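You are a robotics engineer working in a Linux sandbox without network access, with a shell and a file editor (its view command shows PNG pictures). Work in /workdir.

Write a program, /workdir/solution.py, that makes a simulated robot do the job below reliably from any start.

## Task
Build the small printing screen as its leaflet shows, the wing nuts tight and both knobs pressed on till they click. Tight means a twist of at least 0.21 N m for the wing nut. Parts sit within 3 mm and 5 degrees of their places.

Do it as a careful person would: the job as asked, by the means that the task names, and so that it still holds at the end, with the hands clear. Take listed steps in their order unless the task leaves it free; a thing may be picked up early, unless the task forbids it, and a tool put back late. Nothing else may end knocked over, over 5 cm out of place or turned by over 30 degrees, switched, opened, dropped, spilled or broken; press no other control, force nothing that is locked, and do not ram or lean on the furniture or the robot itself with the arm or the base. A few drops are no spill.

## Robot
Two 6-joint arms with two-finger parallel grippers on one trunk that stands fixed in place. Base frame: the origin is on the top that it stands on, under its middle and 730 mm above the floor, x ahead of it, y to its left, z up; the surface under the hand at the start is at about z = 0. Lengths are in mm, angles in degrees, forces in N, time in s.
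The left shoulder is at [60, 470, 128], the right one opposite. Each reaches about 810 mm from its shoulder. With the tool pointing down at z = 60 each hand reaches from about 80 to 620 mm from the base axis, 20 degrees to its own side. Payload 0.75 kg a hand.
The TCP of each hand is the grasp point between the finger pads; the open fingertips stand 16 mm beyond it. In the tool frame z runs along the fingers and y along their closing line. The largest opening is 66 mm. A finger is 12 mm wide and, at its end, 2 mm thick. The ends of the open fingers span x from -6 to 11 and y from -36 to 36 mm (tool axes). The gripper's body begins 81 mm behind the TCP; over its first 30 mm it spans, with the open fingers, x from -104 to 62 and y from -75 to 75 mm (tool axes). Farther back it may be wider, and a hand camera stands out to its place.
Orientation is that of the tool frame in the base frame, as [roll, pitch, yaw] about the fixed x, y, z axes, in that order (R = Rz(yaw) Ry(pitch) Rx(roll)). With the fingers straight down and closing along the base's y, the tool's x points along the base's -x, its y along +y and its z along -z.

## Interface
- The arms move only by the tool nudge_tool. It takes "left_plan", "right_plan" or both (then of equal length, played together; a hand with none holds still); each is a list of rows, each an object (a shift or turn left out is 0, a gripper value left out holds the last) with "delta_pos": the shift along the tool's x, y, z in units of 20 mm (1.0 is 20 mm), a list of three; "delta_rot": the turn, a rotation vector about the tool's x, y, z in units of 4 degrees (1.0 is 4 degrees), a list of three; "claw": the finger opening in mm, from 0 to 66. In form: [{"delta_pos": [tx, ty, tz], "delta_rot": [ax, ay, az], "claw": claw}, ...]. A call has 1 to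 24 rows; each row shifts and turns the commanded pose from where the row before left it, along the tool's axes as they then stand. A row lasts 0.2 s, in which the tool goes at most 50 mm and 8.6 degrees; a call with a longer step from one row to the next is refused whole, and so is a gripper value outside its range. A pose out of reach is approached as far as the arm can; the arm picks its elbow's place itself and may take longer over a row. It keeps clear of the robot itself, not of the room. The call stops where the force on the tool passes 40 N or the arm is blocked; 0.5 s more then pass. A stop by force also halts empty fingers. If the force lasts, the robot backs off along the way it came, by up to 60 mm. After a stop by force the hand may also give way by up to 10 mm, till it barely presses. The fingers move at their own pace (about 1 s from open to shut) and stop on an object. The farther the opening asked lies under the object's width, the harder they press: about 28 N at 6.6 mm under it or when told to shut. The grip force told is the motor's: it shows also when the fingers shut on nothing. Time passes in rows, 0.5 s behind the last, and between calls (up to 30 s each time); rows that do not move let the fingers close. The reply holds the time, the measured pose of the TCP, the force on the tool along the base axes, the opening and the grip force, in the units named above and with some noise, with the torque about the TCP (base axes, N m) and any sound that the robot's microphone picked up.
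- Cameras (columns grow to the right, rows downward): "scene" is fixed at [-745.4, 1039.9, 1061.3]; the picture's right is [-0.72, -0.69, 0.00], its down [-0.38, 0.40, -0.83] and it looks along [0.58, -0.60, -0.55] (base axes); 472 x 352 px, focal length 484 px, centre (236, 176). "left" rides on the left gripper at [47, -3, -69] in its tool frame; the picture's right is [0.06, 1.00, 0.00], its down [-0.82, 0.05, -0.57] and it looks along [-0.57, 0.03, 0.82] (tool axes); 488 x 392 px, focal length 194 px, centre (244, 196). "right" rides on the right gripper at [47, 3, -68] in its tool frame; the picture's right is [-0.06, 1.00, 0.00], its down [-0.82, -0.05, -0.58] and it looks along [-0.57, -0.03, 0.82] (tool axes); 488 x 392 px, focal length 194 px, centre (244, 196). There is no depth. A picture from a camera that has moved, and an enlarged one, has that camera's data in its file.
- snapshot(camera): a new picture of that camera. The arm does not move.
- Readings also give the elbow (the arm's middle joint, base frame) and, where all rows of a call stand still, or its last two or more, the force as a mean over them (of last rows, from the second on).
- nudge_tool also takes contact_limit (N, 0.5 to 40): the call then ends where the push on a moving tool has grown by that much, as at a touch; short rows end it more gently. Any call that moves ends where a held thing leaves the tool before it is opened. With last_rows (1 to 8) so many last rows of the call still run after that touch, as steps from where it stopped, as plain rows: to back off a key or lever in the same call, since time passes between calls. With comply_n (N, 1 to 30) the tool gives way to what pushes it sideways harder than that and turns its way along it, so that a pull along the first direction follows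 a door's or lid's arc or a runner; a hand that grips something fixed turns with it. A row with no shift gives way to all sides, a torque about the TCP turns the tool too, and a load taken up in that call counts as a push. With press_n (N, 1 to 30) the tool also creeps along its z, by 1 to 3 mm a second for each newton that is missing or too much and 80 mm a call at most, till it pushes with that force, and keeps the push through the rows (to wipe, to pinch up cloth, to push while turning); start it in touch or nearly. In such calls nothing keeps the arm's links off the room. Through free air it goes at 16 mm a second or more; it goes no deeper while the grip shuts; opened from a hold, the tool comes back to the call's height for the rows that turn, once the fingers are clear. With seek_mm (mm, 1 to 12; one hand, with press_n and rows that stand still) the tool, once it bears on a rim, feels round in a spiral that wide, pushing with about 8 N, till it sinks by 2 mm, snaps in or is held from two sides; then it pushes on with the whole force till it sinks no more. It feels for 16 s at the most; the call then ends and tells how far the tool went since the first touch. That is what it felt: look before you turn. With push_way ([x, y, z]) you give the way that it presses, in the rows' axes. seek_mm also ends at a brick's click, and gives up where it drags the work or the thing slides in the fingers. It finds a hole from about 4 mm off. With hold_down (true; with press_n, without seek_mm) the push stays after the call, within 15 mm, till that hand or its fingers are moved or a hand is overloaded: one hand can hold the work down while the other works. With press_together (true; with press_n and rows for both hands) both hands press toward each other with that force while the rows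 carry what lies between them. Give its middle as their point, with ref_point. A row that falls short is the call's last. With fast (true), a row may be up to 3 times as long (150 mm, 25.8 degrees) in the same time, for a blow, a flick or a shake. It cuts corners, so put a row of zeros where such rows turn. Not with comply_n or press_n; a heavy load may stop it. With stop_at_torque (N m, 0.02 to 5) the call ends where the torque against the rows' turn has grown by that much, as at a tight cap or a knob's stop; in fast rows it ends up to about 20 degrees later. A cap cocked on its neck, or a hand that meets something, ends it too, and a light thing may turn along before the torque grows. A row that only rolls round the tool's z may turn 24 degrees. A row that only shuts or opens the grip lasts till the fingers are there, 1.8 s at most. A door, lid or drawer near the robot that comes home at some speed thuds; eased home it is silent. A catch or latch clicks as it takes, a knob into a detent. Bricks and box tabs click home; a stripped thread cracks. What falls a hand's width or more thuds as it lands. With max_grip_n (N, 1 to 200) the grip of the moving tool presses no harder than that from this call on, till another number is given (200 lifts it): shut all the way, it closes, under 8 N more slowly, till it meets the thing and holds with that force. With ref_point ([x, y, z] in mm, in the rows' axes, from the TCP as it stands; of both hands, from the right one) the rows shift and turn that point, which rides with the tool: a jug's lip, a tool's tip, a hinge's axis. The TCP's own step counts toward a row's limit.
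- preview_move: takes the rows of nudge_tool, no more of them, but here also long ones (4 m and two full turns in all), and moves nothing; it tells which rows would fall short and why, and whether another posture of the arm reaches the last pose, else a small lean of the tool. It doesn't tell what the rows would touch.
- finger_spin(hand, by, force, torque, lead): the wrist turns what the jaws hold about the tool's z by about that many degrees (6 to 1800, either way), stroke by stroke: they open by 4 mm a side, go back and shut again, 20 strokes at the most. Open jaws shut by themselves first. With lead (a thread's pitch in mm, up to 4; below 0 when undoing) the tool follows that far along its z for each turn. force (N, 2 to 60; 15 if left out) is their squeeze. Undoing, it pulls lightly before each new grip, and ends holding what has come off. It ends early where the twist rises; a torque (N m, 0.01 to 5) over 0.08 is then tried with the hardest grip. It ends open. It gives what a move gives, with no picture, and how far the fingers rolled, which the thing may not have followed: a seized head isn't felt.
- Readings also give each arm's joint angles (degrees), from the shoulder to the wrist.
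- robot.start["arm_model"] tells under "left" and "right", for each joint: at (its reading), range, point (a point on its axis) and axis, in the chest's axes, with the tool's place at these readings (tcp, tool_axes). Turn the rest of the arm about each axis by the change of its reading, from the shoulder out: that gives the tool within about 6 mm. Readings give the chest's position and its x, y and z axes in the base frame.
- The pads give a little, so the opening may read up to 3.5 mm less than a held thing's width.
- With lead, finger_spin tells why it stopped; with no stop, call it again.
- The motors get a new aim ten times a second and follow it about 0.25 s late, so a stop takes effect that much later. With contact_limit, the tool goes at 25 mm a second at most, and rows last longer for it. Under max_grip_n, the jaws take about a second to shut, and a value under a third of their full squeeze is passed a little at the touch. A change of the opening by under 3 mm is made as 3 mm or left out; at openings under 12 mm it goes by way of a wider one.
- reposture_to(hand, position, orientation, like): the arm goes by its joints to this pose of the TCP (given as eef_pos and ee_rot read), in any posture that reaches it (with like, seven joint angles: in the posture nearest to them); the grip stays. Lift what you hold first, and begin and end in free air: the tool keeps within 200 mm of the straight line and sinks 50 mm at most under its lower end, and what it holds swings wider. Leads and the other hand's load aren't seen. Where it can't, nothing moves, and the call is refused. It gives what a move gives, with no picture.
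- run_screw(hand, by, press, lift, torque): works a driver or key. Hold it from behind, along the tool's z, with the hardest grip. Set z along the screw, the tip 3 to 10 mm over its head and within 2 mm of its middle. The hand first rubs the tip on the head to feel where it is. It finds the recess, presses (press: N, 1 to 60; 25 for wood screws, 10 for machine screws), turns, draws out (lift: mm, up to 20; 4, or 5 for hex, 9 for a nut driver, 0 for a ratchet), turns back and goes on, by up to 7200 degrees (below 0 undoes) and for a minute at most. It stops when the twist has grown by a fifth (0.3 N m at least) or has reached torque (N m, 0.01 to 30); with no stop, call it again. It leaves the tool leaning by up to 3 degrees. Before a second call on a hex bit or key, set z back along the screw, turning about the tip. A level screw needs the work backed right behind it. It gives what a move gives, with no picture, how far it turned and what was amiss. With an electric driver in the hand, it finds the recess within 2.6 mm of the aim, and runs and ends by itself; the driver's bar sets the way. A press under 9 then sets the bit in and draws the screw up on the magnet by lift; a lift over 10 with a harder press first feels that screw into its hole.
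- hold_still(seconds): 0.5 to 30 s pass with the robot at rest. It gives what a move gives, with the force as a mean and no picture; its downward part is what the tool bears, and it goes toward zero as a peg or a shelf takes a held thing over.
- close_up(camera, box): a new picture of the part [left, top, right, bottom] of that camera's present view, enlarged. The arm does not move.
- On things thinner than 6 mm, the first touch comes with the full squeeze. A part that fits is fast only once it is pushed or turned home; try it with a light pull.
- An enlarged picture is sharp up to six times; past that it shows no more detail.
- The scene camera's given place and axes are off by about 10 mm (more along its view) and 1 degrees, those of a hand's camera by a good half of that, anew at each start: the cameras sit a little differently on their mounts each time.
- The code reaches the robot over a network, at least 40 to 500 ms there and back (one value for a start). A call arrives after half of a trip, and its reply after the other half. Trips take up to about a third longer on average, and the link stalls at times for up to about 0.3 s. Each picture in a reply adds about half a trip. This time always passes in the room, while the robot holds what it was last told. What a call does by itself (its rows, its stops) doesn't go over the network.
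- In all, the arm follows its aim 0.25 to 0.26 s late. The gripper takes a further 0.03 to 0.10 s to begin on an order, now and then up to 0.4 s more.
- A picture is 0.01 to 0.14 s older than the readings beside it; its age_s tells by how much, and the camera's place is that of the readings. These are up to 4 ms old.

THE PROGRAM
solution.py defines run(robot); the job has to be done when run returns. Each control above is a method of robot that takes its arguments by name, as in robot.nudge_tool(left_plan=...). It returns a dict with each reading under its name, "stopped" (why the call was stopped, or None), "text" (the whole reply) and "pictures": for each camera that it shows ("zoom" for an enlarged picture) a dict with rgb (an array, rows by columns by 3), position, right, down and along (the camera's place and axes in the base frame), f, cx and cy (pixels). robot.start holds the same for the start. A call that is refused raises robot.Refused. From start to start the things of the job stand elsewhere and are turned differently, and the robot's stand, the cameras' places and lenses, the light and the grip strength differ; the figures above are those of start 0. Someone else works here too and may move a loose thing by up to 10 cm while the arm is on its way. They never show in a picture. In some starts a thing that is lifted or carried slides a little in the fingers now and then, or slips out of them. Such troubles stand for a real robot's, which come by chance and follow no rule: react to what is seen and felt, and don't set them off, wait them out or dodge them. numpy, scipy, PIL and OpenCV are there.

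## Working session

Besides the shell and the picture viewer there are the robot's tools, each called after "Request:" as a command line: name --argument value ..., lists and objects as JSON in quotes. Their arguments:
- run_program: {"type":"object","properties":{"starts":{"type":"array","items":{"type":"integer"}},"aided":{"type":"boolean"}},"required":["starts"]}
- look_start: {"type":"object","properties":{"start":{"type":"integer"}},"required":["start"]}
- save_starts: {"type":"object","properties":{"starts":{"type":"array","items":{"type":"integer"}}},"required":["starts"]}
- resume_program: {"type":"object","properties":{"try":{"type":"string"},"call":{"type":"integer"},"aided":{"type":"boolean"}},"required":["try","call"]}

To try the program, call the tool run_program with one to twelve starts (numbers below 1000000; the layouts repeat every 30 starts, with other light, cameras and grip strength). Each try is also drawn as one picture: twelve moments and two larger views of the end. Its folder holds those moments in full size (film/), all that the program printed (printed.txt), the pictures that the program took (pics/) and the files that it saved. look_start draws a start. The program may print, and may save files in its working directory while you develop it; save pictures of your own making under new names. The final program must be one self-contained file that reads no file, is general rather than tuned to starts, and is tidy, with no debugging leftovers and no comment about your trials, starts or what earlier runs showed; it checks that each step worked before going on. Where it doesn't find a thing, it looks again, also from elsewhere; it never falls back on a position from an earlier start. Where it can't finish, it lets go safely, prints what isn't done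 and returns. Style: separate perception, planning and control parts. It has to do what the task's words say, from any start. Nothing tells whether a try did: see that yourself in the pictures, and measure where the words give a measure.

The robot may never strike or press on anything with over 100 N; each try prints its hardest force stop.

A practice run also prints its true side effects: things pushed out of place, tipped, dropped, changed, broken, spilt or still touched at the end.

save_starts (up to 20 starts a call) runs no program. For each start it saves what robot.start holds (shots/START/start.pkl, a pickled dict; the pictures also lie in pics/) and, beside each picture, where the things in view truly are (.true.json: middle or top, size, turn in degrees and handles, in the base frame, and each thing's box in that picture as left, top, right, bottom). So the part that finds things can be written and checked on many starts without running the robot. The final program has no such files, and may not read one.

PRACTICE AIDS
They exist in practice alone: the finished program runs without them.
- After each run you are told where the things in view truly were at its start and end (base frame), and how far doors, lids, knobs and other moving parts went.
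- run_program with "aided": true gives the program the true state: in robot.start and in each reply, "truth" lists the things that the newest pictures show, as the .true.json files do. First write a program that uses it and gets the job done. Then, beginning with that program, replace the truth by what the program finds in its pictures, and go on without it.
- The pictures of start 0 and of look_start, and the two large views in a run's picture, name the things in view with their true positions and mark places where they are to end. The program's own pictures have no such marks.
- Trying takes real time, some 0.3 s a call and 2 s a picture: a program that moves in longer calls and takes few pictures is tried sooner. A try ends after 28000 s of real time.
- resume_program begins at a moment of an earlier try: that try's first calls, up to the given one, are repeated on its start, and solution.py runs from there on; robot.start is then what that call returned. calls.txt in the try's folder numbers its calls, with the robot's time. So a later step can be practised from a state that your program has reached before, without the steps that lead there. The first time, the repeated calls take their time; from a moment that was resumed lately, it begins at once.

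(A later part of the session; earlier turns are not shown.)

View /workdir/pics/m.png

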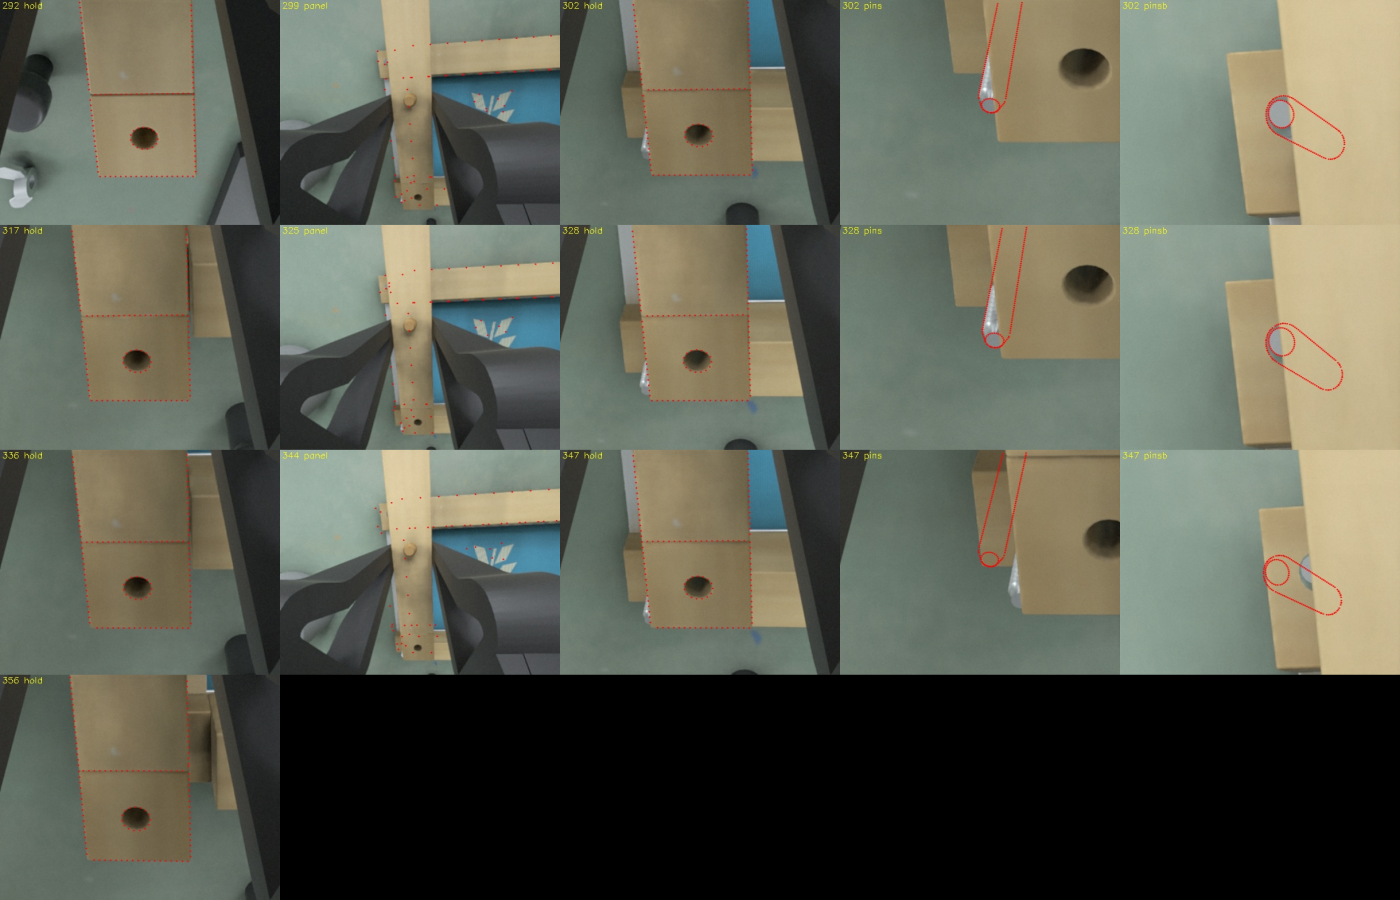

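```bash
cd /workdir && cat > dev/t31.py <<'E'
import glob,re,collections,sys,numpy as np
rows=collections.defaultdict(list)
for f in sorted(glob.glob('/workdir/runs/0[56]*_start*/replies.txt')):
    run=f.split('/')[-2]
    if int(run[:3])<int(sys.argv[1]): continue
    cur=None
    for l in open(f):
        if l.startswith('# transfer') or l.startswith('# SETBACK') or l.startswith('# shift'):
            if cur and cur['dips']: rows[cur['key']].append((cur['dips'],l.startswith('# SETBACK') and not cur['ok'],run))
            cur=None
            m=re.match(r'# transfer (\w+) (long bar|short bar|washer|wing nut|knob) .*-> (\w+) .*cost ([\d.]+) leans ([\d.]+) ([\d.]+)',l)
            if m and m[3]!='None':
                cur=dict(key=(m[2],round((180-float(m[5]))/11)*11),dips=0,ok=False,cost=float(m[4]))
        elif cur and l.startswith('# offset'): cur['dips']+=1
        elif cur and l.startswith('# sits True'): cur['ok']=True
    if cur and cur['dips']: rows[cur['key']].append((cur['dips'],not cur['ok'],run))
for k in sorted(rows):
    d=np.array([r[0] for r in rows[k]]); print(k,len(d),'mean',d.mean().round(2),'hist',np.bincount(np.minimum(d,6))[1:],'failed',sum(r[1] for r in rows[k]))
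E
python3 dev/t31.py 55
```

```text
('knob', 0) 25 mean 1.24 hist [20  4  1] failed 0
('knob', 11) 17 mean 1.24 hist [13  4] failed 1
('knob', 22) 5 mean 1.6 hist [3 1 1] failed 0
('knob', 44) 2 mean 1.0 hist [2] failed 0
('long bar', 0) 52 mean 1.92 hist [33  9  2  2  4  2] failed 1
('long bar', 11) 7 mean 4.0 hist [3 2 0 0 0 2] failed 1
('long bar', 22) 6 mean 3.33 hist [4 0 0 0 0 2] failed 0
('short bar', 0) 39 mean 1.33 hist [31  4  3  1] failed 2
('short bar', 11) 12 mean 1.5 hist [8 2 2] failed 0
('short bar', 22) 13 mean 5.15 hist [5 0 2 1 0 5] failed 5
('short bar', 33) 3 mean 1.0 hist [3] failed 0
('washer', 0) 100 mean 1.47 hist [79 11  6  1  2  1] failed 2
('washer', 11) 14 mean 1.5 hist [11  2  0  0  0  1] failed 1
('washer', 22) 4 mean 1.0 hist [4] failed 0
('washer', 33) 5 mean 1.4 hist [3 2] failed 0
('wing nut', 0) 112 mean 1.2 hist [96 12  2  2] failed 4
```

```bash
cd /workdir && python3 - <<'E'
import glob,cv2,numpy as np
fs=[]
for run in ('067_start30','067_start31','067_start47','067_start38','067_start57'):
    P=sorted(glob.glob(f'runs/{run}/k_0[1-4]*_pins.jpg'))[:9]
    sel=[P[0],P[len(P)//2],P[-1]] if run!='067_start47' else P[2:5]
    fs+=[p.replace('_pins','_hold') for p in sel]
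ims=[cv2.resize(cv2.imread(f),(280,225)) for f in fs]
S=np.zeros((225*3,280*5,3),np.uint8)
for k,i in enumerate(ims): S[k%3*225:k%3*225+225,k//3*280:k//3*280+280]=i
cv2.imwrite('pics/m.png',S)
E
dev/n.sh 067_start47 216 346 100 | grep -E "transfer|pins|offset|ends"
```

```text
216 transfer right long bar [477 14.2 10.9] tilt 0.52 -> 1 [258.9 -174.6 3.8] 0.64 cost 15.35 leans 
233 pins 1 0.63 84 [-0.7 -0.4 0.3 -0 0 0]
240 offset [0 0 0] landed [0.4 -0.2 -0.2]
240 on pins [0.4 -0.1] 0.66
249 pins 1 0.99 76 [-0.6 0.3 0.4 0 -0 0.1]
256 offset [-0.5 -0 0] landed [-0.1 -0.1 0.2]
256 on pins [0.2 -0.4] 0.68
265 pins 1 0.98 75 [-0.3 0.2 0.5 0 -0 0.1]
272 offset [1.6 0.2 -0.1] landed [2.4 0.1 -0.3]
272 on pins [0.3 -0.8] 0.38
281 pins 1 0.99 106 [-0.8 0.4 0.3 0 0 0.2]
288 offset [-1.7 -0.2 -0] landed [-1.5 -0.9 0.2]
288 on pins [0.2 -0.8] 0.88
297 pins 1 0.99 96 [-0.6 -0.5 -0.1 -0 -0 -0.1]
304 offset [-0.5 0.6 -0.2] landed [-0.4 0.5 -0.3]
304 on pins [0.8 -0] 0.7
313 pins 1 0.64 86 [-0.7 -0.8 -0 -0 -0 -0.1]
320 offset [1.1 -0.7 0.1] landed [2.7 0.5 0.1]
320 on pins [1.8 -12.8] 3.8
329 pins 1 0.95 100 [-0.2 0.4 0.3 0 0 0.3]
336 offset [1.2 -0.5 -0.1] landed [2.9 1.4 -0.5]
336 on pins [-3.7 -8.3] 2.22
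341 ends 0.98 [0.4 -0.3] [-0 -3.3]
346 transfer right short bar [321.9 -321.8 16.4] tilt 0.09 -> 0 [348.3 -64.1 1.2] 0.39 cost 2.7 lean
```

View /workdir/pics/m.png

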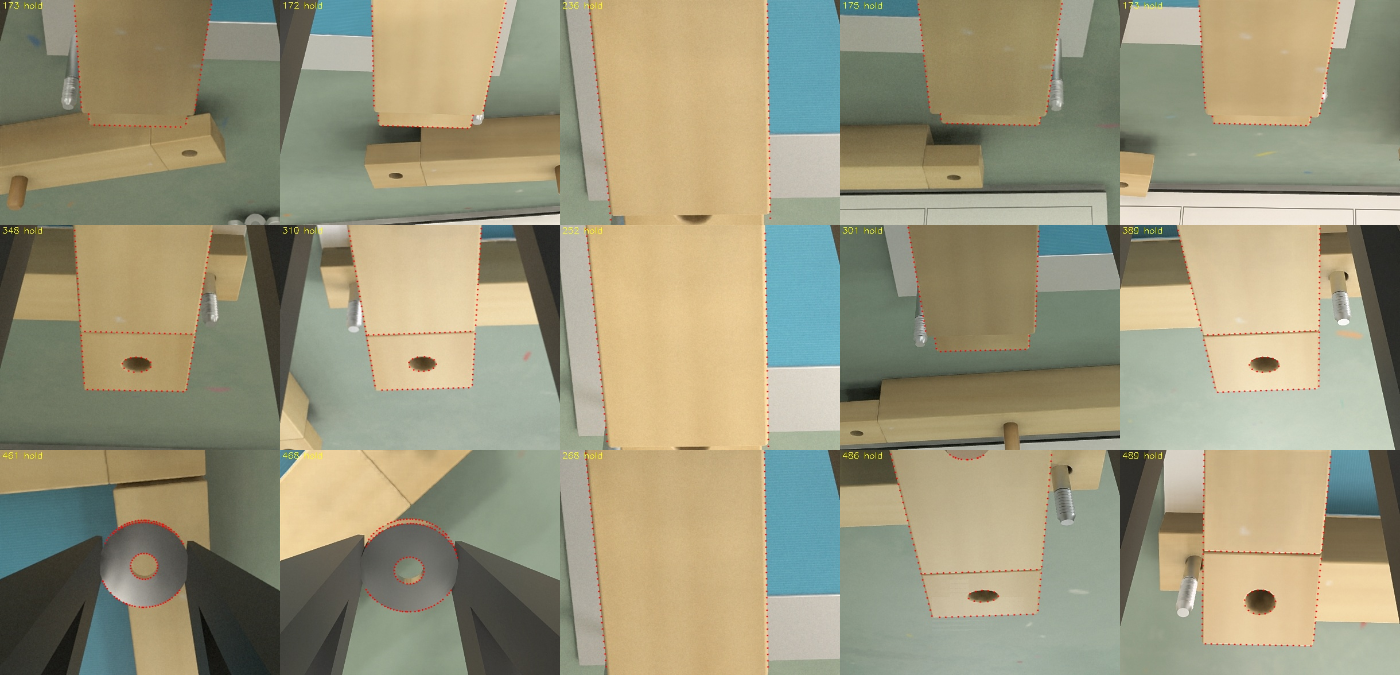

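```bash
cd /workdir && dev/n.sh 067_start37 140 346 210 | grep -E "strip|survey|SETBACK|transfer|panel again"; python3 dev/t23.py 067_start33 067_start38 067_start57 | cut -c1-260; dev/n.sh 067_start33 2553 2830 150 | grep -v -E "settled|spots|strip"
```

```text
149 panel again [0.79, 0.92, 0.85, 0.94, 0.78] [0.3 -0.4 -0.3 -0.3 -0.1 0]
149 strip 272.0 [0.62] 0.62 long bar [516.5 111.8 -1.6] 0.19
149 strip 216.0 [0.45, 0.67] 0.67 short bar [416.9 -188.5 0.5] 0.63
149 strip 214.0 [0.53, 0.74] 0.74 short bar [388.3 -243.9 1.3] 0.5
149 strip 260.0 [0.23, 0.12, 0.14, 0.09] 0.23 long bar [270.6 222 -1.2] 0.07
149 strip 166.0 [-0.0, 0.12, -0.12, 0.07, -0.02, 0.08, -0.01, 0.09] 0.12 short bar [296.8 694.1 24] 132.99
149 strip 78.0 [0.0, -0.03, -0.02, 0.09, -0.0] 0.09 short bar [255.9 654.1 39.5] 132.32
149 strip 78.0 [0.15, 0.19, 0.14, 0.21, 0.14] 0.21 short bar [440.8 618.5 15.9] 9.73
149 survey [299.5 7.8] 158.72 wall -580.0 long bar[517 112 8] short bar[417 -189 17] short bar[388 -244 17] knob[316 -490 15] knob[194 -240 15] washer[490 422 18] washer[464 368 18] wing nut[212 -290 9] wing nu
154 transfer left long bar [516.5 111.9 8.4] tilt 0.19 -> 1 [330.8 88 2] 0.0 cost 7.77 leans 180.0 179.81
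188 SETBACK no long bar is in sight and within reach
264 panel again [0.72, 0.84, 0.9, 0.85, 0.84] [0.2 -0.2 -0.2 0.2 -0.1 0.2]
264 strip 214.0 [0.6, 0.79] 0.79 short bar [417.1 -188.6 0.6] 0.83
264 strip 214.0 [0.55, 0.72] 0.72 short bar [388.1 -244.2 1.6] 0.39
264 strip 112.0 [0.2, 0.19, 0.13, 0.14] 0.2 short bar [270.5 714.2 23.5] 133.57
264 strip 262.0 [0.21, 0.11, 0.13, 0.12] 0.21 long bar [270.7 221.6 -0.9] 0.13
264 strip 98.0 [0.12, 0.2, 0.29, 0.18, 0.11] 0.29 short bar [272.8 656.8 54.8] 129.45
264 survey [298.7 10.6] 158.91 wall -580.0 short bar[417 -189 17] short bar[388 -244 18] knob[316 -488 15] knob[194 -242 15] washer[464 372 18] washer[490 424 18] wing nut[320 -380 9] washer[554 392 18] wing nu
264 SETBACK no long bar is in sight and within reach
339 panel again [0.85, 0.89, 0.82, 0.89, 0.8] [-0.3 0.7 1.6 -0.1 0.2 -0.1]
339 strip 264.0 [0.79] 0.79 long bar [271.5 230.4 -0.6] 0.26
339 strip 214.0 [0.56, 0.76] 0.76 short bar [417 -188.5 0.7] 0.43
339 strip 214.0 [0.42, 0.62] 0.62 short bar [388.3 -243.5 0.8] 0.72
339 strip 100.0 [-0.14, -0.22, -0.22, -0.25] -0.14 short bar [262.5 605 31.4] 179.74
339 survey [298.4 11.3] 158.82 wall -580.0 long bar[272 230 9] short bar[417 -189 17] short bar[388 -244 17] knob[316 -490 15] knob[194 -240 15] washer[490 422 18] wing nut[320 -380 9] washer[462 366 18] washer
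344 transfer left long bar [271.6 230.4 9.4] tilt 0.26 -> 0 [267.3 -68.9 2] 0.0 cost 8.36 leans 180.0 179.74
067_start33 1442 nudge_tool right 7 [204.1, -54.4, 56.0] [73.5, 11.2, 0.0, 113.7, -10.6, 32.9, 27.6] | right hand out of reach, approached as far as the arm can: row 5 (row 5: the arm would meet the robot's body; short by 3.0 mm and 1.0 degrees) right joints a
067_start38 597 nudge_tool left 5 [171.7, 54.5, 58.5] [76.6, 18.7, 0.0, 98.1, -4.1, 60.5, 33.5] | left hand out of reach, approached as far as the arm can: row 1 (row 1: the arm would meet the robot's body; short by 4.0 mm and 1.0 degrees) left joints allow a 
067_start57 198 nudge_tool left 5 [109.8, 136.8, 61.6] [76.6, 8.4, 0.0, 113.4, 9.2, 64.8, 159.8] | left hand out of reach, approached as far as the arm can: row 1 (row 1: the arm would meet the robot's body; short by 6.0 mm and 1.0 degrees) left joints allow a
067_start57 201 preview_move left 10 [106.5, 137.7, 60.5] [76.8, 8.8, 0.0, 113.2, 9.7, 65.5, 160.2] | left hand would fall short: row 5, 7 (row 5: the arm would meet the robot's body; short by 3.0 mm and 0.0 degrees; no clear posture reaches the last pose from
067_start57 543 preview_move left 20 [485.6, 378.4, 77.2] [14.7, 20.9, 0.0, 90.8, -5.8, 70.3, 46.2] | left hand would fall short: row 20 (row 20: the arm would meet the robot's body; short by 3.0 mm and 1.0 degrees; no clear posture reaches the last pose from 
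2553 transfer right knob [277.3 -352.7 15.7] tilt 0.09 -> 0 [405.7 11 23.1] 0.2 cost 8.88 leans 168.0 168.26
2557 check knob 0.93 190 [-0.3 -0.4 0.9 -0.2 0.2 0.4]
2562 at grip [0.5 0.3 1 0.1 -0.1 -0]
2563 gripped 26.3 32.7 [0.6 0.4 1.7 0.1 -0.3 -0]
2569 panel 0.79 195 [0.3 0.6 1.7 -0.7 0 -0]
2569 hold 0.86 300 [0.2 0.2 0.3 0.2 -0.1 0.9]
2569 pins 1 0.77 270 [0.4 -0.2 -0 0 -0 -0]
2583 offset [0 0 0] landed [-0 -0.4 0]
2583 hold 0.92 208 [0.1 -0 -0.1 0.2 0.2 0.6]
2583 on pins [-2.3] 1.37
2585 slid [1.2 1.3 7.4 0.2 -0.3 0.1]
2593 pushed 32 [0.6, 1.4, 23.4]
2597 panel 0.82 187 [0.6 0.8 0.4 -0.4 0.1 0.1]
2597 check knob 0.27 194 [-8.5 0.6 2.6 0.1 -0.3 -7.1]
2597 sits False [0 -0.1 12 -0 0 -0]
2597 SETBACK a knob does not sit right
2673 panel again [0.63, 0.71, 0.64, 0.73, 0.8] [0.9 -0.2 -0 0.5 -0.3 0.1]
2673 survey [291.7 18.5] -2.95 wall -580.0 knob[212 -120 14] knob[414 16 38]
2677 fits knob 0.00 knob 0.51
2677 inspect right knob [414 16 37.5] knob [-5.8 5.5 3.9] 78.94
2677 transfer right knob [408.2 21.5 41.4] tilt 78.94 -> None [357.2 -297.3 9.9] 78.94 cost 11.41 leans 168.0 168.0
2681 check knob 0.46 258 [-0.9 -2.5 5.2 -0.6 0.2 4.5]
2681 SETBACK a knob is not where it was
2757 panel again [0.7, 0.63, 0.77, 0.63, 0.79] [0 -0.7 1.2 0.1 -0 -0]
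2757 survey [291.7 17.8] -2.96 wall -582.0 knob[212 -120 14] wing nut[412 12 32]
2757 transfer right knob [212.3 -120.3 13.5] tilt 0.23 -> 1 [175.9 23.8 22] 0.0 cost 8.82 leans 168.0 168.22
2762 check knob 0.76 213 [-0.3 -0.4 1.4 -0.5 -0.1 -1.8]
2766 at grip [0.1 -0.7 1.5 0.2 -0.4 0]
2767 gripped 26.3 33.2 [0.3 -0.6 1.4 0.4 -0.5 0.1]
2773 panel 0.85 176 [-0.9 0.4 0.6 -0.4 -0.1 -0]
2773 hold 0.85 297 [1.7 0.3 -0.6 0.3 -0.2 3.1]
2773 pins 1 0.8 316 [0.1 0.7 0 -0 -0 -0]
2785 offset [0 0 0] landed [-0.1 -0 -0]
2785 hold 0.9 210 [0.2 -0 -0.1 0.5 0.4 1.3]
2785 on pins [-1.3] 0.98
2792 panel 0.88 181 [0.1 0.3 0.5 -0.3 -0 -0.1]
2792 hold 0.85 300 [-0.1 -0 0.1 0.2 -0.3 0.8]
2792 pins 1 0.76 315 [-0 -0 -0 -0 -0 -0]
2804 offset [0.2 0.1 -0] landed [2.4 0.6 -0]
2804 hold 0.89 213 [0.2 0 -0.1 0.2 0.4 1.3]
2804 on pins [-7.8] 1.55
2806 slid [0.8 -1.3 0.7 -0.3 -0.2 -0.1]
2811 pushed 24 snap [1.1, 1.9, 18.0]
2815 panel 0.88 178 [-0.6 0 0.6 -0.2 -0.2 0.4]
2815 check knob 0.89 221 [0.1 0.8 -0.7 -0.2 -0.1 2.4]
2815 sits True [0.1 0.8 -0.7 -0.2 -0.1 2.4]
2820 fits knob 0.22 knob 0.53
2820 inspect right wing nut [412 12 31.5] knob [-4.4 9.2 10.1] 78.4
2820 transfer right knob [407.6 21.2 41.6] tilt 78.4 -> None [402.8 -282.8 9.7] 78.4 cost 14.92 leans 168.0 168.0
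2826 check knob 0.32 269 [9.4 -1.8 0.7 0.6 0 36.8]
2826 SETBACK a knob is not where it was
```

```bash
cd /workdir && cat dev/sv.py; cat src/e_stock.py
```

```text
from rp import *
import subprocess
S=sol
def surveys(run):
    return [int(l.split()[0]) for l in subprocess.run(['/workdir/dev/n.sh',run,'0','99999','40'],capture_output=True,text=True).stdout.split('\n') if ' survey ' in l]
def survey_pics(run,n):
    """pictures of the survey that ended at call n; job state before it"""
    C=calls(run); cks=sorted(int(c.split('ck_')[1][:4]) for c in glob.glob(folder(run)+'/ck_*.bin'))
    job=job_at(run,n+1 if n<cks[0] else n-1)
    ns=[m for m in C if C[m][0]=='snapshot' and n-110<m<=n+1]
    out=[]
    for side in ('right','left'):
        mine=[]
        while ns and C[ns[-1]][1]['camera']==side and len(mine)<15:
            P=pic(run,ns.pop(),job)
            if abs(P.tool[2,3]-220)>12: break
            mine.append(P)
        out+=mine
    return job,out
def show(table,scene=None,marks=()):
    g=table.light; im=np.dstack([g+table.blue-.13,g,g+table.red-.13]); im=np.clip(np.exp(im)*130,0,255).astype(np.uint8); im[~table.seen]=0
    im=cv2.resize(im,None,fx=2,fy=2,interpolation=cv2.INTER_LINEAR)
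    px=lambda p:(int(p[1]+900),int(p[0]+40))
    if scene:
        for part in scene.parts:
            foot,hx,hy,_=part.blocks()[0]; c=S.apply(foot,S.flat(S.rectangle(hx,hy),0))
            cv2.polylines(im,[np.array([px(p) for p in c])],True,(0,0,255) if part.seat is None else (255,0,255),1)
    for p in marks: cv2.circle(im,px(p),14,(0,255,255),1)
    return im[::-1,::-1][60:760,150:1620].copy()
if __name__=='__main__':
    import sys
    run=sys.argv[1]; n=surveys(run)[int(sys.argv[2])]; job,pics=survey_pics(run,n); print(n,len(pics))
    S.note=lambda *a:print(*a)
    if int(sys.argv[2])==0: job.scene.parts=[]
    S.survey_table(job.scene,job.room,pics); print([f'{p.kind.name}{p.middle.round()}' for p in job.scene.loose()])
    cv2.imwrite('/workdir/pics/m.png',show(S.TableMap(pics,S.cells_of_parts([p for p in job.scene.mounted() if p.kind in S.BARS],0),S.cells_under(job.scene.panel,58,66)),job.scene))
# ======================================================================================
# Perception: telling the parts apart and taking stock
# ======================================================================================


def bar_from_strip(pictures, T, length, kinds, on_frame):
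    """The bar that a wooden strip on the map is, or None; where none fits flat, one may lie on something."""
    pictures = sorted(pictures, key=lambda p: norm(p.camera[:3, 3] - T[:3, 3]) + 1e3 * ~p.shows(T[None, :3, 3], 20)[0])[:3]
    fits = []
    for left, right in ((12, 12), (22, 22), (30, 30), (25, 5), (5, 25)) if on_frame else ((0, 0), (20, 0), (0, 20), (20, 20)):
        for kind in kinds:
            spare, propped = kind.size[0] - length, bool(left or right)
            if -45 < spare < 130:
                play = max(abs(spare) / (4 if on_frame else 2), 8)
                slope = pose(rot_y(np.degrees(left - right) / (kind.size[0] - 40)), (0, 0, (left + right) / 2))
                starts = [T @ shift(way * play, aside) @ slope @ stance for way in (-1, 0, 1) for stance in kind.stances
                          for aside in ((0,) if propped and not on_frame else (0, -7, 7))]
                spread = (3, 3, 4, 8, 8, 5) if propped else (0.5, 0.5, 4, 8, 8, 1)
                fit = best_fit(pictures, kind.model, starts, spread, (7, 5, 3, 2, 1.5))
                doubt = 0.04 * (tilt_of(fit.pose) > 20) + 0.05 * propped + 0.002 * abs(spare) * (not on_frame)
                fits.append((fit.quality - doubt, kind, fit.pose))
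        if max((fit[0] for fit in fits), default=1) > (0.7 if on_frame else 0.55):
            break
    quality, kind, T = max(fits, key=lambda fit: fit[0], default=(0, None, None))
    note('strip', length, [round(float(f[0]), 2) for f in fits], quality, kind and kind.name, *([T[:3, 3], tilt_of(T)] if kind else []))
    return Part(kind, T) if quality > 0.33 else None


def edge_directions(picture, scale):
    """The edges of a shrunk picture as complex numbers of the doubled angle, up to 1 long for clear edges."""
    small = cv2.resize(260 * picture.light ** 0.22, None, fx=scale, fy=scale, interpolation=cv2.INTER_AREA)
    across, down = (cv2.Sobel(small, -1, *order) / 4 for order in ((1, 0), (0, 1)))
    field = ((down - 1j * across) ** 2).sum(2)
    return gaussian_filter(field / (np.abs(field) + (1.5 * picture.faint) ** 2), 1.0)


def located(picture, model, starts, reach, tilt, blockers=()):
    """Slides each start's edges over a close-up, up to `reach` each way, and fits the few that match best."""
    pixel, placed = 0.6, []
    scale, r = norm(picture.camera[:3, 3] - starts[0][:3, 3]) / picture.f / pixel, int(reach / pixel)
    field, near = np.pad(edge_directions(picture, scale), r + 1), 1 - 0.1 * (np.mgrid[-1:1:2j * r + 1j, -1:1:2j * r + 1j] ** 2).sum(0)
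    for T in starts:
        X, along, weight = edge_samples(picture, model, T, blockers, 70)
        if len(X) > 15:
            uv = picture.project(apply(T, X))
            pattern = weight * (unit(picture.project(apply(T, X + 0.05 * along)) - uv) @ (1, -1j)) ** 2
            windows = (field[row:row + 2 * r + 1, column:column + 2 * r + 1] for column, row in (scale * uv).astype(int) + 1)
            score = near * sum(map(np.multiply, pattern, windows)).real / (weight.sum() + 5)
            slide = (np.array(np.unravel_index(score.argmax(), score.shape))[::-1] - r) / scale
            origin, moved_to = picture.on_plane(uv.mean(0) + np.array([(0, 0), slide]), apply(T, X)[:, 2].mean())
            placed.append((score.max(), shift(*moved_to - origin) @ T))
    placed.sort(key=lambda pair: -pair[0])
    fits = [fit_model([picture], model, T, (tilt, tilt, 15, 4, 4, 3), (first, 1.5, 1.5, 0.8, 0.4), None, blockers)
            for _, T in placed[:3] for first in (4, 2)]
    return max(fits, key=lambda fit: fit.quality * min(1.0, fit.count / 60), default=Fit(starts[0]))


def yaws_of(kind, T):
    """The turns about the upright axis to try on a small part that rests like this."""
    return range(0, 360, 18) if abs(T[2, 2]) < 0.98 else range(-90, 90, 18) if kind is NUT else [0]


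def is_plausible(picture, part, floors, blockers):
    """Whether a fitted small part is in sight, rests on something, and is colourless as metal or black plastic are.

    A washer on its edge must also be brighter than the shadow along a bar, which has its shape.
    """
    model = part.kind.model
    solids = [model.a[model.owner == k] for k, _ in model.solids]
    X = apply(part.pose, np.vstack([0.6 * points + 0.4 * points.mean(0) for points in solids]))
    shown = picture.shows(X) & ~picture.hidden(X, blockers)
    if shown.mean() < 0.3 or not any(-6 < model.lowest(part.pose) - floor < 13 for floor in floors):
        return False
    red, green, blue = np.log(picture.colours(picture.project(X[shown])[None])[0]).T
    dark = np.median(green) < np.log(np.median(picture.light[..., 1])) - 0.8
    return (np.abs(red - blue) < 0.65).mean() > 0.55 and not (dark and part.kind is WASHER and tilt_of(part.pose) > 55)


def small_part_at(picture, p, floors, kinds, likely, blockers=()):
    """The small part of one of these kinds that a close-up shows near p on one of these floors, or None.

    The likely kind is favoured, and so is the upright stance: a flat washer also looks like a tilted one.
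    """
    fits, sight = [], picture.project(p)
    for kind in sorted(kinds, key=lambda kind: kind is not likely):
        for stances, tilt, favour in ((kind.stances[:1], 1.2, 0.1), (kind.stances[1:], 5, 0)):
            starts = []
            for floor, stance in itertools.product(floors, stances):
                place = picture.on_plane(sight, floor + apply(stance, kind.middle)[2])
                starts += [flat_pose(*place[:2], yaw, floor) @ stance for yaw in yaws_of(kind, stance)]
            fit = located(picture, kind.model, starts, 18, tilt, blockers)
            part = Part(kind, fit.pose)
            quality = fit.quality * is_plausible(picture, part, floors, blockers)
            fits.append((quality + favour + 0.05 * (kind is likely), quality, part))
        if max(quality for _, quality, _ in fits) > 0.75:
            break
    note('fits', *[f'{part.kind.name} {quality:.2f}' for _, quality, part in fits])
    return max((found for found in fits if found[1] > 0.5), key=lambda found: found[0], default=[None])[-1]


def refit_bar(picture, kind, T, blockers):
    """A bar's pose near this one; where that fits badly, it may lie farther aside or on another of its faces.

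    Each search is also made with the height held, or else a top edge may be taken for a bottom one.
    """
    across, fits, loose = unit(np.cross(UP, T[:3, 0])), [], (1, 1, 6, 6, 6, 2)
    floor = kind.model.lowest(T)
    rolled = [flat_pose(*apply(T, BAR_MIDDLE)[:2], yaw_of(T), floor) @ stance for stance in kind.stances]
    for poses, sideways, enough in (([T], [0], 0.78), (rolled, [0, -7, 7], 0.6), ([T], [-12, 12, -24, 24], 0)):
        starts = [shift(*y * across) @ start @ shift(x=x) for start in poses for x in (0, -7, 7, -18, 18) for y in sideways]
        for spread in (loose, (0.5, 0.5, 6, 6, 6, 0.6)):
            fit = best_fit([picture], kind.model, starts, spread, (7, 5, 3, 2, 1.2), blockers)
            fits.append(fit if spread is loose else fit_model([picture], kind.model, fit.pose, loose, (2, 1.2), None, blockers))
        if max(fit.quality for fit in fits) > enough:
            break
    return max(fits, key=lambda fit: fit.quality + 0.06 * (fit in fits[:2]))


def refit(picture, kind, T, blockers):
    """A part's pose in a picture, given about where it is."""
    if kind in BARS:
        return refit_bar(picture, kind, T, blockers)
    fit = fit_model([picture], kind.model, T, (1, 1, 10, 5, 5, 2), (5, 3, 2, 1.5, 0.8, 0.4), None, blockers)
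    if fit.quality < 0.7:
        starts = [turned_about(apply(T, kind.middle), rot_z(yaw)) @ T for yaw in yaws_of(kind, T)]
        again = located(picture, kind.model, starts, 10, 1, blockers)
        fit = again if again.quality > fit.quality + 0.03 else fit
    return fit


def near_misses(picture, kind, T):
    """Poses that a fit may have taken for this one: a bar slid along, or a washer's two rims mixed up."""
    if kind in BARS:
        return [T @ shift(x=x) for x in sorted(range(-15, 16, 3), key=abs)]
    sight, right = unit(T[:3, 3] - picture.camera[:3, 3]), picture.camera[:3, 0]
    errors = itertools.product((0, -3, 3), (0, -5, 5)) if kind is WASHER else [(0, 0)]
    return [shift(*depth * sight) @ turned_about(T[:3, 3], rot_of(tilt * right)) @ T for depth, tilt in errors]


def fit_in_fingers(pictures, kind, held):
    """Where a part sits between the fingers, given where it was last; all poses are in the tool's frame."""
    search, prior = (5, 3, 2, 1.2, 0.7, 0.4), squared(kind, held)
    spread = (1 if kind in BARS else 2, 6, 2 if kind in BARS else 3, 4, 1, 4)
    fit = fit_model(pictures, kind.model, held, spread, search, prior)
    if fit.quality < 0.62:
        slides = [shift(x, 0, z) @ prior for x, z in ((7, 0), (-7, 0), (0, 6), (0, -5))]
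        slides += [pose(rot_y(turn)) @ prior for turn in ((-8, 8, -17, 17) if kind in BARS else (-25, 25))]
        again = best_fit(pictures, kind.model, slides, (3, 12, 4, 6, 1, 5), search)
        fit = again if again.quality > fit.quality + 0.08 else fit
    T, search = fit.pose, (0.6, 0.4, 0.3)
    if kind in BARS:
        T, search = squared(kind, T) @ shift(x=(held[:3, 3] - T[:3, 3]) @ T[:3, 0]), (1.5, 1, 0.6, 0.4)
    fits = [fit_model(pictures, kind.model, start, spread, search) for start in near_misses(pictures[0], kind, T)]
    return fits[int(np.argmax([fit.quality - 0.0015 * k for k, fit in enumerate(fits)]))]


def cells_of_parts(parts, margin):
    cells = np.zeros(GRID.shape[:2], bool)
    for foot, half_x, half_y, _ in (part.blocks()[0] for part in parts):
        cells |= cells_under(foot, half_x + margin, half_y + margin)
    return cells


def large_patches(mask, area):
    labels, stats = cv2.connectedComponentsWithStats(mask.astype(np.uint8))[1:3]
    return mask & (stats[labels, -1] * CELL ** 2 > area)


def rough_part(scene, p, shade):
    """A small part as far as the map tells: dark ones are knobs, those on the rest are washers."""
    floor = scene.floor_under(p)
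    kind = KNOB if shade < -0.42 else WASHER if floor == RAIL_TOP else NUT
    return Part(kind, shift(p[0], p[1], floor), seen=False)


def plain_patches(scene, bars):
    """The cells of the bars' free tops, and those of the stencil."""
    corners = np.any([cells_under(scene.panel @ shift(x, y), 20, 20) for x, y in STUDS], axis=0)
    tops = cells_of_parts(bars, -2) & ~corners & ~cells_of_parts([part for part in scene.mounted() if part not in bars], 4)
    covered = cells_of_parts([part for part in scene.loose() if part.kind in BARS], 12)
    return tops & ~covered, cells_under(scene.panel, 94, 64) & ~covered


def cells_of_leaves(panel):
    return np.any([cells_within(panel, leaf) for leaf in LEAVES] + [cells_under(panel, 1, 58)], axis=0)


def take_in_spots(scene, spots, earlier):
    """Clear spots become parts, those seen closely before if they are still there; faint ones become hints."""
    scene.hints = []
    for strength, p, shade in spots:
        same = [part for part in earlier if part not in scene.parts and norm(part.middle[:2] - p) < 10]
        part = same[0] if same else rough_part(scene, p, shade)
        (scene.parts if same or strength > 0.25 else scene.hints).append(part)


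def find_panel_again(scene, pictures):
    """Follows the panel where it has been moved."""
    model = scene.assembly()[0]
    fits = [find_panel(picture, scene.panel, model) for picture in sorted(pictures, key=lambda p: -int(stencil_mask(p).sum()))[:5]]
    best = max((fit for fit in fits if fit), key=lambda fit: fit.quality, default=None)
    note('panel again', [fit and round(float(fit.quality), 2) for fit in fits], best and pose_error(best.pose, scene.panel))
    scene.move_panel(levelled(best.pose if best else scene.panel, 0))


def loose_bars(pictures, table, known, frame):
    """The bars on the table; where some are missing, also those that lie up on the frame."""
    known = known | cells_of_parts(frame, 10)
    kinds = [kind for kind in BARS if sum(bar.kind is kind for bar in frame) < 2]
    bars = list(filter(None, (bar_from_strip(pictures, *strip, kinds, False) for strip in table.strips(known))))
    if len(frame) + len(bars) < 4:
        nothing = np.zeros_like(known)
        strips = TableMap(pictures, nothing, nothing, FRAME_TOP + 12).strips(known | cells_of_parts(bars, 14))
        bars += filter(None, (bar_from_strip(pictures, *strip, kinds, True) for strip in strips))
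    return bars


def survey_table(scene, room, pictures):
    """Fills in the scene and the room's limits from pictures of the whole table."""
    find_panel_again(scene, pictures)
    frame = [part for part in scene.mounted() if part.kind in BARS]
    earlier = [part for part in scene.loose() if part.seen_closely and part.kind in SMALL_PARTS]
    table = TableMap(pictures, cells_of_parts(frame, 0), cells_under(scene.panel, 58, 66))
    panel = cells_under(scene.panel, 136, 106)
    board = table.board(grown(panel, 8))
    if board.any():
        middle, (a, b), angle = cv2.minAreaRect(GRID[board].astype(np.float32))
        scene.rest = flat_pose(*middle, angle + 90 * (b > a))
    bulky = opened(table.seen & ~table.bare & ~table.wood & ~panel & ~board, 44)
    bars = loose_bars(pictures, table, grown(bulky, 6) | grown(board, 4), frame)
    scene.parts = scene.mounted() + bars
    known = panel | grown(board, 4) | cells_of_parts(bars, 12)
    fixed = bulky | large_patches(grown(opened(table.seen & ~table.bare & ~known, 8), 3), 2600)
    room.take_limits(fixed, table.seen)
    scene.elbow_room = distances(fixed | board | ~table.seen)
    spots = table.spots(known & ~board | grown(fixed, 8), plain_patches(scene, frame), cells_of_leaves(scene.panel))
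    note('spots', *[f'{s:.2f}{p}' for s, p, _ in spots if room.on_table(p)][:16])
    take_in_spots(scene, [spot for spot in spots if room.on_table(spot[1])], earlier)
    scene.adopt_seated()
```

```bash
cd /workdir/dev && sed -n '/def strips/,/def spots/p' ../src/e_map.py; python3 sv.py 067_start37 0 | cut -c1-200
```

```text
    def strips(self, known):
        """Pose and length of each straight wooden strip outside the known cells."""
        found, wood = [], self.solid_wood & ~known
        for _ in range(8):
            labels, stats = cv2.connectedComponentsWithStats(opened(wood, 12).astype(np.uint8))[1:3]
            if len(stats) < 2 or stats[1:, -1].max() * CELL ** 2 < 1800:
                break
            X = GRID[labels == 1 + stats[1:, -1].argmax()]
            angles = np.radians(np.arange(0, 180, 1.5))
            across = X @ [-np.sin(angles), np.cos(angles)]
            lines = [(np.convolve(np.bincount(((a - a.min()) / CELL).astype(int), minlength=25), STRIP, "same"), a)
                     for a in across.T]
            k = int(np.argmax([votes.max() for votes, _ in lines]))
            votes, a = lines[k]
            T = flat_pose(*X[np.abs(a - a.min() - CELL * (votes.argmax() + 0.5)) < 16].mean(0), np.degrees(angles[k]))
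            steps = np.arange(-270, 271, CELL)
            axis = sum((self.wood & ~known)[cells_of(apply(T, np.c_[steps, 0 * steps + y, steps]))] for y in (-6, 0, 6))
            ends = np.r_[steps[0], steps[np.convolve(axis, np.ones(3), "same") < 3], steps[-1]]
            low, high = ends[ends <= 0].max(), ends[ends >= 0].min()
            found.append((T @ shift(x=(low + high) / 2), high - low - 2 * CELL))
            wood = wood & ~cells_under(found[-1][0], (high - low) / 2 + 6, 21)
        return found

    def spots(self, known, patches, leaves):
149 22
panel again [0.79, 0.92, 0.85, 0.94, 0.78] [ 0.   -0.   -0.27 -0.3  -0.1  -0.  ]
strip 272.0 [0.62] 0.6209512127893853 long bar [516.51 111.84  -1.58] 0.18606097010861514
strip 216.0 [0.45, 0.67] 0.6705770765974333 short bar [ 416.92 -188.55    0.54] 0.6327624876993175
strip 214.0 [0.53, 0.74] 0.7373971735612562 short bar [ 388.26 -243.9     1.27] 0.5027834223733579
strip 260.0 [0.23, 0.12, 0.14, 0.09] 0.22538938752088697 long bar [270.61 222.04  -1.18] 0.07282666274014325
strip 166.0 [-0.0, 0.12, -0.12, 0.07, -0.02, 0.08, -0.01, 0.09] 0.12239970804664735 short bar [296.76 694.13  24.01] 132.9914178302927
strip 78.0 [0.0, -0.03, -0.02, 0.09, -0.0] 0.08518443758479563 short bar [255.9  654.1   39.51] 132.3180775217261
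strip 78.0 [0.15, 0.19, 0.14, 0.21, 0.14] 0.20761748143205988 short bar [440.85 618.53  15.89] 9.731608573901442
spots 0.65[ 316. -490.] 0.61[ 194. -240.] 0.56[490. 422.] 0.54[464. 368.] 0.51[ 212. -290.] 0.50[ 318. -380.] 0.49[554. 390.] 0.49[ 524. -314.] 0.47[ 260. -324.] 0.47[528. 336.] 0.20[334.  26.] 0.19[2
['long bar[517. 112.   8.]', 'short bar[ 417. -189.   17.]', 'short bar[ 388. -244.   17.]', 'knob[ 316. -490.   15.]', 'knob[ 194. -240.   15.]', 'washer[490. 422.  18.]', 'washer[464. 368.  18.]', '
```

View /workdir/pics/m.png

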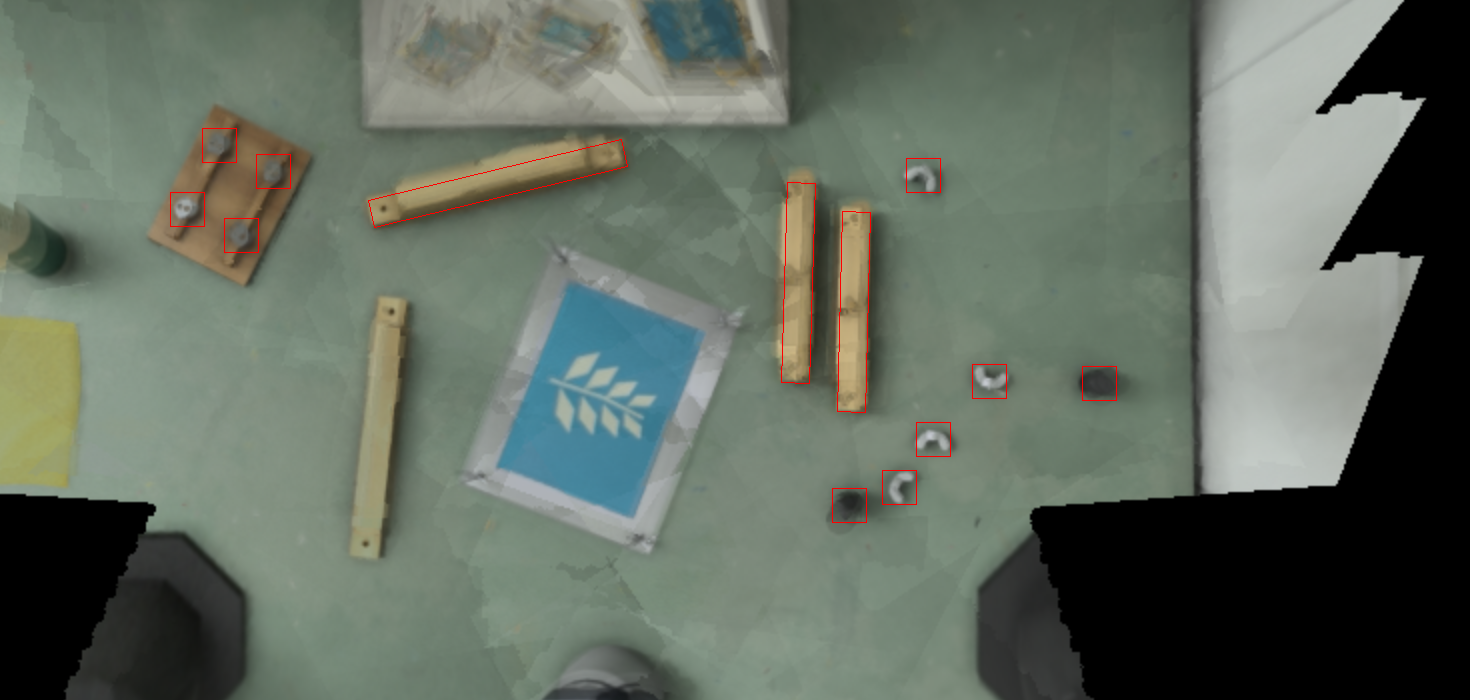

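```bash
cd /workdir/dev && sed -n '/^def fit_model/,$p' ../src/c_edges.py; cat > t32.py <<'E'
from sv import *
run='067_start37'; n=surveys(run)[0]; job,pics=survey_pics(run,n)
got=[]
old=S.bar_from_strip
def spy(pictures,T,length,kinds,on):
    got.append((T,length)); return None
S.bar_from_strip=spy; job.scene.parts=[]; S.note=lambda *a:None
S.survey_table(job.scene,job.room,pics)
T,length=[g for g in got if abs(g[0][1,3]-228)<15][0]; print(T[:3,3],S.yaw_of(T),length)
P=sorted(pics,key=lambda p:S.norm(p.camera[:3,3]-T[:3,3])+1e3*~p.shows(T[None,:3,3],20)[0])[:3]
ims=[]
for aside in (0,-3,3,-7,7):
    st=T@S.shift(0,aside)@S.LONG_BAR.stances[0]
    f=S.fit_model(P,S.LONG_BAR.model,st,(0.5,.5,4,8,8,1),(7,5,3,2,1.5)); print(aside,f.quality,f.pose[:3,3],S.yaw_of(f.pose))
for p in P:
    f=S.fit_model([p],S.LONG_BAR.model,T@S.LONG_BAR.stances[0],(0.5,.5,4,8,8,1),(7,5,3,2,1.5)); print(p.side,f.quality,f.pose[:3,3])
    img=np.ascontiguousarray(p.rgb[...,::-1]).astype(np.uint8)
    X,al,w=S.edge_samples(p,S.LONG_BAR.model,f.pose,(),150)
    for u in p.project(S.apply(f.pose,X)): cv2.circle(img,tuple(int(v) for v in u),1,(0,0,255),-1)
    ims.append(img)
cv2.imwrite('/workdir/pics/m.png',np.hstack(ims))
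E
python3 t32.py
```

```text
def fit_model(pictures, model, start, spread, search, prior=None, blockers=()):
    """Moves the model from `start` till its edges lie on those of the pictures.

    The spread says how far the pose may lie from the prior: turns about and shifts along the
    base axes at the model's origin. The search lists how far (mm) to look for edges in each round.
    """
    prior = start if prior is None else prior
    stiffness = 1 / np.array(spread, float) ** 2
    fit = Fit(start)
    for distance in search:
        T, matches = fit.pose, []
        for picture in pictures:
            X, along, weight = edge_samples(picture, model, T, blockers)
            if len(X) > 5:
                depth = np.median(apply(inverse(picture.camera) @ T, X)[:, 2])
                scale = picture.f / depth
                reach = float(np.clip(distance * scale, 2.0, 60.0))
                found = match_edges(picture, apply(T, X), along @ T[:3, :3].T, reach)
                matches.append((picture, X, weight, reach, 0.25 + 0.08 * scale, *found))
        if not matches:
            return Fit(T)
        for _ in range(3):
            H, g, found, total = np.zeros((6, 6)), np.zeros(6), 0.0, 0.0
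            for picture, X, weight, reach, noise, edge, normal, clarity in matches:
                world = apply(T, X)
                Y = apply(inverse(picture.camera), world)
                miss = ((edge - picture.project(world)) * normal).sum(1)
                pull = np.c_[normal, -(normal * Y[:, :2]).sum(1) / Y[:, 2]] * (picture.f / Y[:, 2:])
                pull = pull @ picture.camera[:3, :3].T
                J = np.c_[np.radians(np.cross(world - T[:3, 3], pull)), pull]
                w = weight * clarity / (1 + (miss / max(reach / 3, noise)) ** 2) ** 2
                w *= min(1.0, 40 / weight.sum()) / max(noise, reach / 10) ** 2
                H += J.T @ (J * w[:, None])
                g += J.T @ (w * miss)
                found += (weight * clarity * np.exp(-(miss / (2.5 * noise)) ** 2)).sum()
                total += weight.sum()
            back = pose_error(prior, T)[[3, 4, 5, 0, 1, 2]]
            step = np.linalg.solve(H + np.diag(stiffness), g + stiffness * back)
            T = pose(rot_of(step[:3]) @ T[:3, :3], T[:3, 3] + step[3:])
        fit = Fit(T, found / total, sum(len(match[1]) for match in matches), H)
    return fit


def best_fit(pictures, model, starts, spread, search, blockers=()):
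    """Tries all starts roughly and goes on with the few best."""
    def merit(fit):
        return fit.quality * min(1.0, fit.count / 60)
    rough = [(fit_model(pictures, model, T, spread, search[:-2], T, blockers), T) for T in starts]
    rough = sorted(rough, key=lambda tried: -merit(tried[0]))[:3]
    return max((fit_model(pictures, model, fit.pose, spread, search[-3:], T, blockers) for fit, T in rough), key=merit)


def camera_pose(data):
    U, _, V = np.linalg.svd(np.c_[data["right"], data["down"], data["along"]])
    return pose(U @ V, data["position"])
[273.26 221.22   0.  ] 178.5 260.0
0 0.22690742709826373 [270.5  222.08  -1.05] 178.02460179274294
-3 0.18816175327499654 [270.89 224.42  -1.03] 178.9671804465417
3 0.21164248764067725 [270.74 220.4   -1.55] 178.44988067340392
-7 0.20831558339477577 [271.76 229.07  -0.61] 177.64051806604238
7 0.15817587728725185 [270.6  215.71  -1.77] 177.6990753793218
left 0.22495588963156946 [272.08 219.28   0.11]
left 0.27156532910975417 [270.22 222.33  -0.25]
left 0.254243110863535 [271.2  222.71  -0.68]
```

View /workdir/pics/m.png

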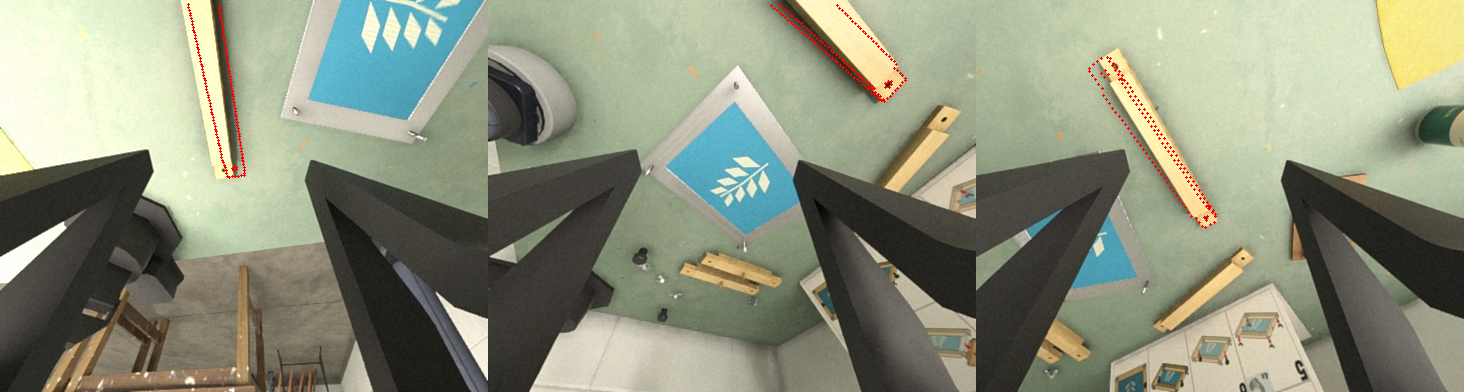

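```bash
cd /workdir/dev && sed -n 1,85p ../src/e_map.py; cat > t33.py <<'E'
from sv import *
run='067_start37'; n=surveys(run)[0]; job,pics=survey_pics(run,n)
t=S.TableMap(pics,S.cells_of_parts([],0),S.cells_under(job.scene.panel,58,66))
im=np.dstack([t.wood*255,t.solid_wood*255,t.bare*80]).astype(np.uint8)
im=cv2.resize(im,None,fx=2,fy=2,interpolation=cv2.INTER_NEAREST)[::-1,::-1][60:760,150:1620]
cv2.imwrite('/workdir/pics/m.png',im[100:600,100:900])
E
python3 t33.py
```

```text
# ======================================================================================
# Perception: the table seen from above
# ======================================================================================

CELL = 2.0
GREY = np.array([0.13, 0.13])
STRIP = np.interp(np.abs(np.arange(-22, 23, CELL)), (0, 9, 14, 17, 22), (1, 1, 0, -0.5, -0.3))
GRID = np.stack(np.meshgrid(np.arange(-40, 760, CELL), np.arange(-900, 760, CELL), indexing="ij"), -1)


def cells_of(X):
    """Row and column of the map's cells under these points."""
    cells = np.round((np.asarray(X)[..., :2] - GRID[0, 0]) / CELL).astype(int)
    return tuple(np.moveaxis(np.clip(cells, 0, np.array(GRID.shape[:2]) - 1), -1, 0))


def cells_within(T, outline):
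    corners = np.round(16 * (apply(T, flat(outline, 0))[:, :2] - GRID[0, 0]) / CELL).astype(np.int32)
    return cv2.fillConvexPoly(np.zeros(GRID.shape[:2], np.uint8), corners[:, ::-1].copy(), 1, shift=4) > 0


def cells_under(T, half_x, half_y):
    return cells_within(T, rectangle(half_x, half_y))


def distances(mask):
    """How far (mm) each cell is from the mask."""
    return CELL * np.minimum(cv2.distanceTransform((~mask).astype(np.uint8), cv2.DIST_L2, 5), 1e3)


def grown(mask, margin):
    return distances(mask) <= margin


def opened(mask, width):
    """The parts of a mask that are at least this wide."""
    return grown(distances(~mask) > width / 2, width / 2)


def filled(mask):
    outlines, _ = cv2.findContours(mask.astype(np.uint8), cv2.RETR_EXTERNAL, cv2.CHAIN_APPROX_NONE)
    return cv2.drawContours(np.zeros(mask.shape, np.uint8), outlines, -1, 1, -1) > 0


def tints(picture):
    """Redness, blueness and brightness (all as logarithms) of each pixel; NaN where a finger is."""
    light = np.log(cv2.GaussianBlur(picture.rgb.astype(np.float32), (0, 0), 0.7) + 4)
    tint = np.dstack([light[..., 0] - light[..., 1], light[..., 2] - light[..., 1], light[..., 1]])
    coarse = np.ones(picture.size[::-1] // 4)
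    rays = np.c_[(4 * pixels_of(coarse) - picture.centre) / picture.f, np.ones(coarse.size)]
    hidden = picture.hidden(apply(picture.camera, 150 * rays)).reshape(coarse.shape).astype(np.uint8)
    tint[cv2.resize(cv2.dilate(hidden, np.ones((3, 3))), tuple(picture.size)) > 0] = np.nan
    return tint


def table_tint(pictures):
    """The table's redness and blueness: the commonest in these pictures."""
    values = np.concatenate([tints(picture)[::3, ::3, :2].reshape(-1, 2) for picture in pictures])
    middle = np.nanmedian(values, axis=0)
    for _ in range(4):
        middle = values[np.linalg.norm(values - middle, axis=1) < 0.06].mean(0)
    return middle


def is_wood(red, blue):
    return (red - blue > 0.13) & (red > 0.06) & (red + blue > -0.2)


class TableMap:
    """Tints, less the table's own, just above the table, the frame and the print, as most of the pictures show them."""

    def __init__(self, pictures, frame, printed, level=7.0):
        X = np.dstack([GRID, np.select([frame, printed], [FRAME_TOP + 3, PANEL_TOP], level)])
        sides, layers = {picture.side for picture in pictures}, []
        usual = {side: table_tint([picture for picture in pictures if picture.side == side]) for side in sides}
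        for picture in pictures:
            tint = tints(picture)
            tint[..., :2] -= usual[picture.side]
            bare = np.linalg.norm(tint[..., :2], axis=2) < 0.07
            tint[..., 2] -= np.median(tint[..., 2][bare]) if bare.any() else np.nanmedian(tint[..., 2])
            uv = picture.project(X).astype(np.float32) - 0.5
            layer = cv2.remap(tint, uv[..., 0], uv[..., 1], cv2.INTER_LINEAR, borderValue=(np.nan,) * 3)
            sight = unit(picture.camera[:3, 3] - X)
            behind = np.any([frame[cells_of(X + sight * rise / sight[..., 2:])] for rise in (7, 15)], axis=0)
            layer[(sight[..., 2] < 0.5) | behind & ~frame] = np.nan
```

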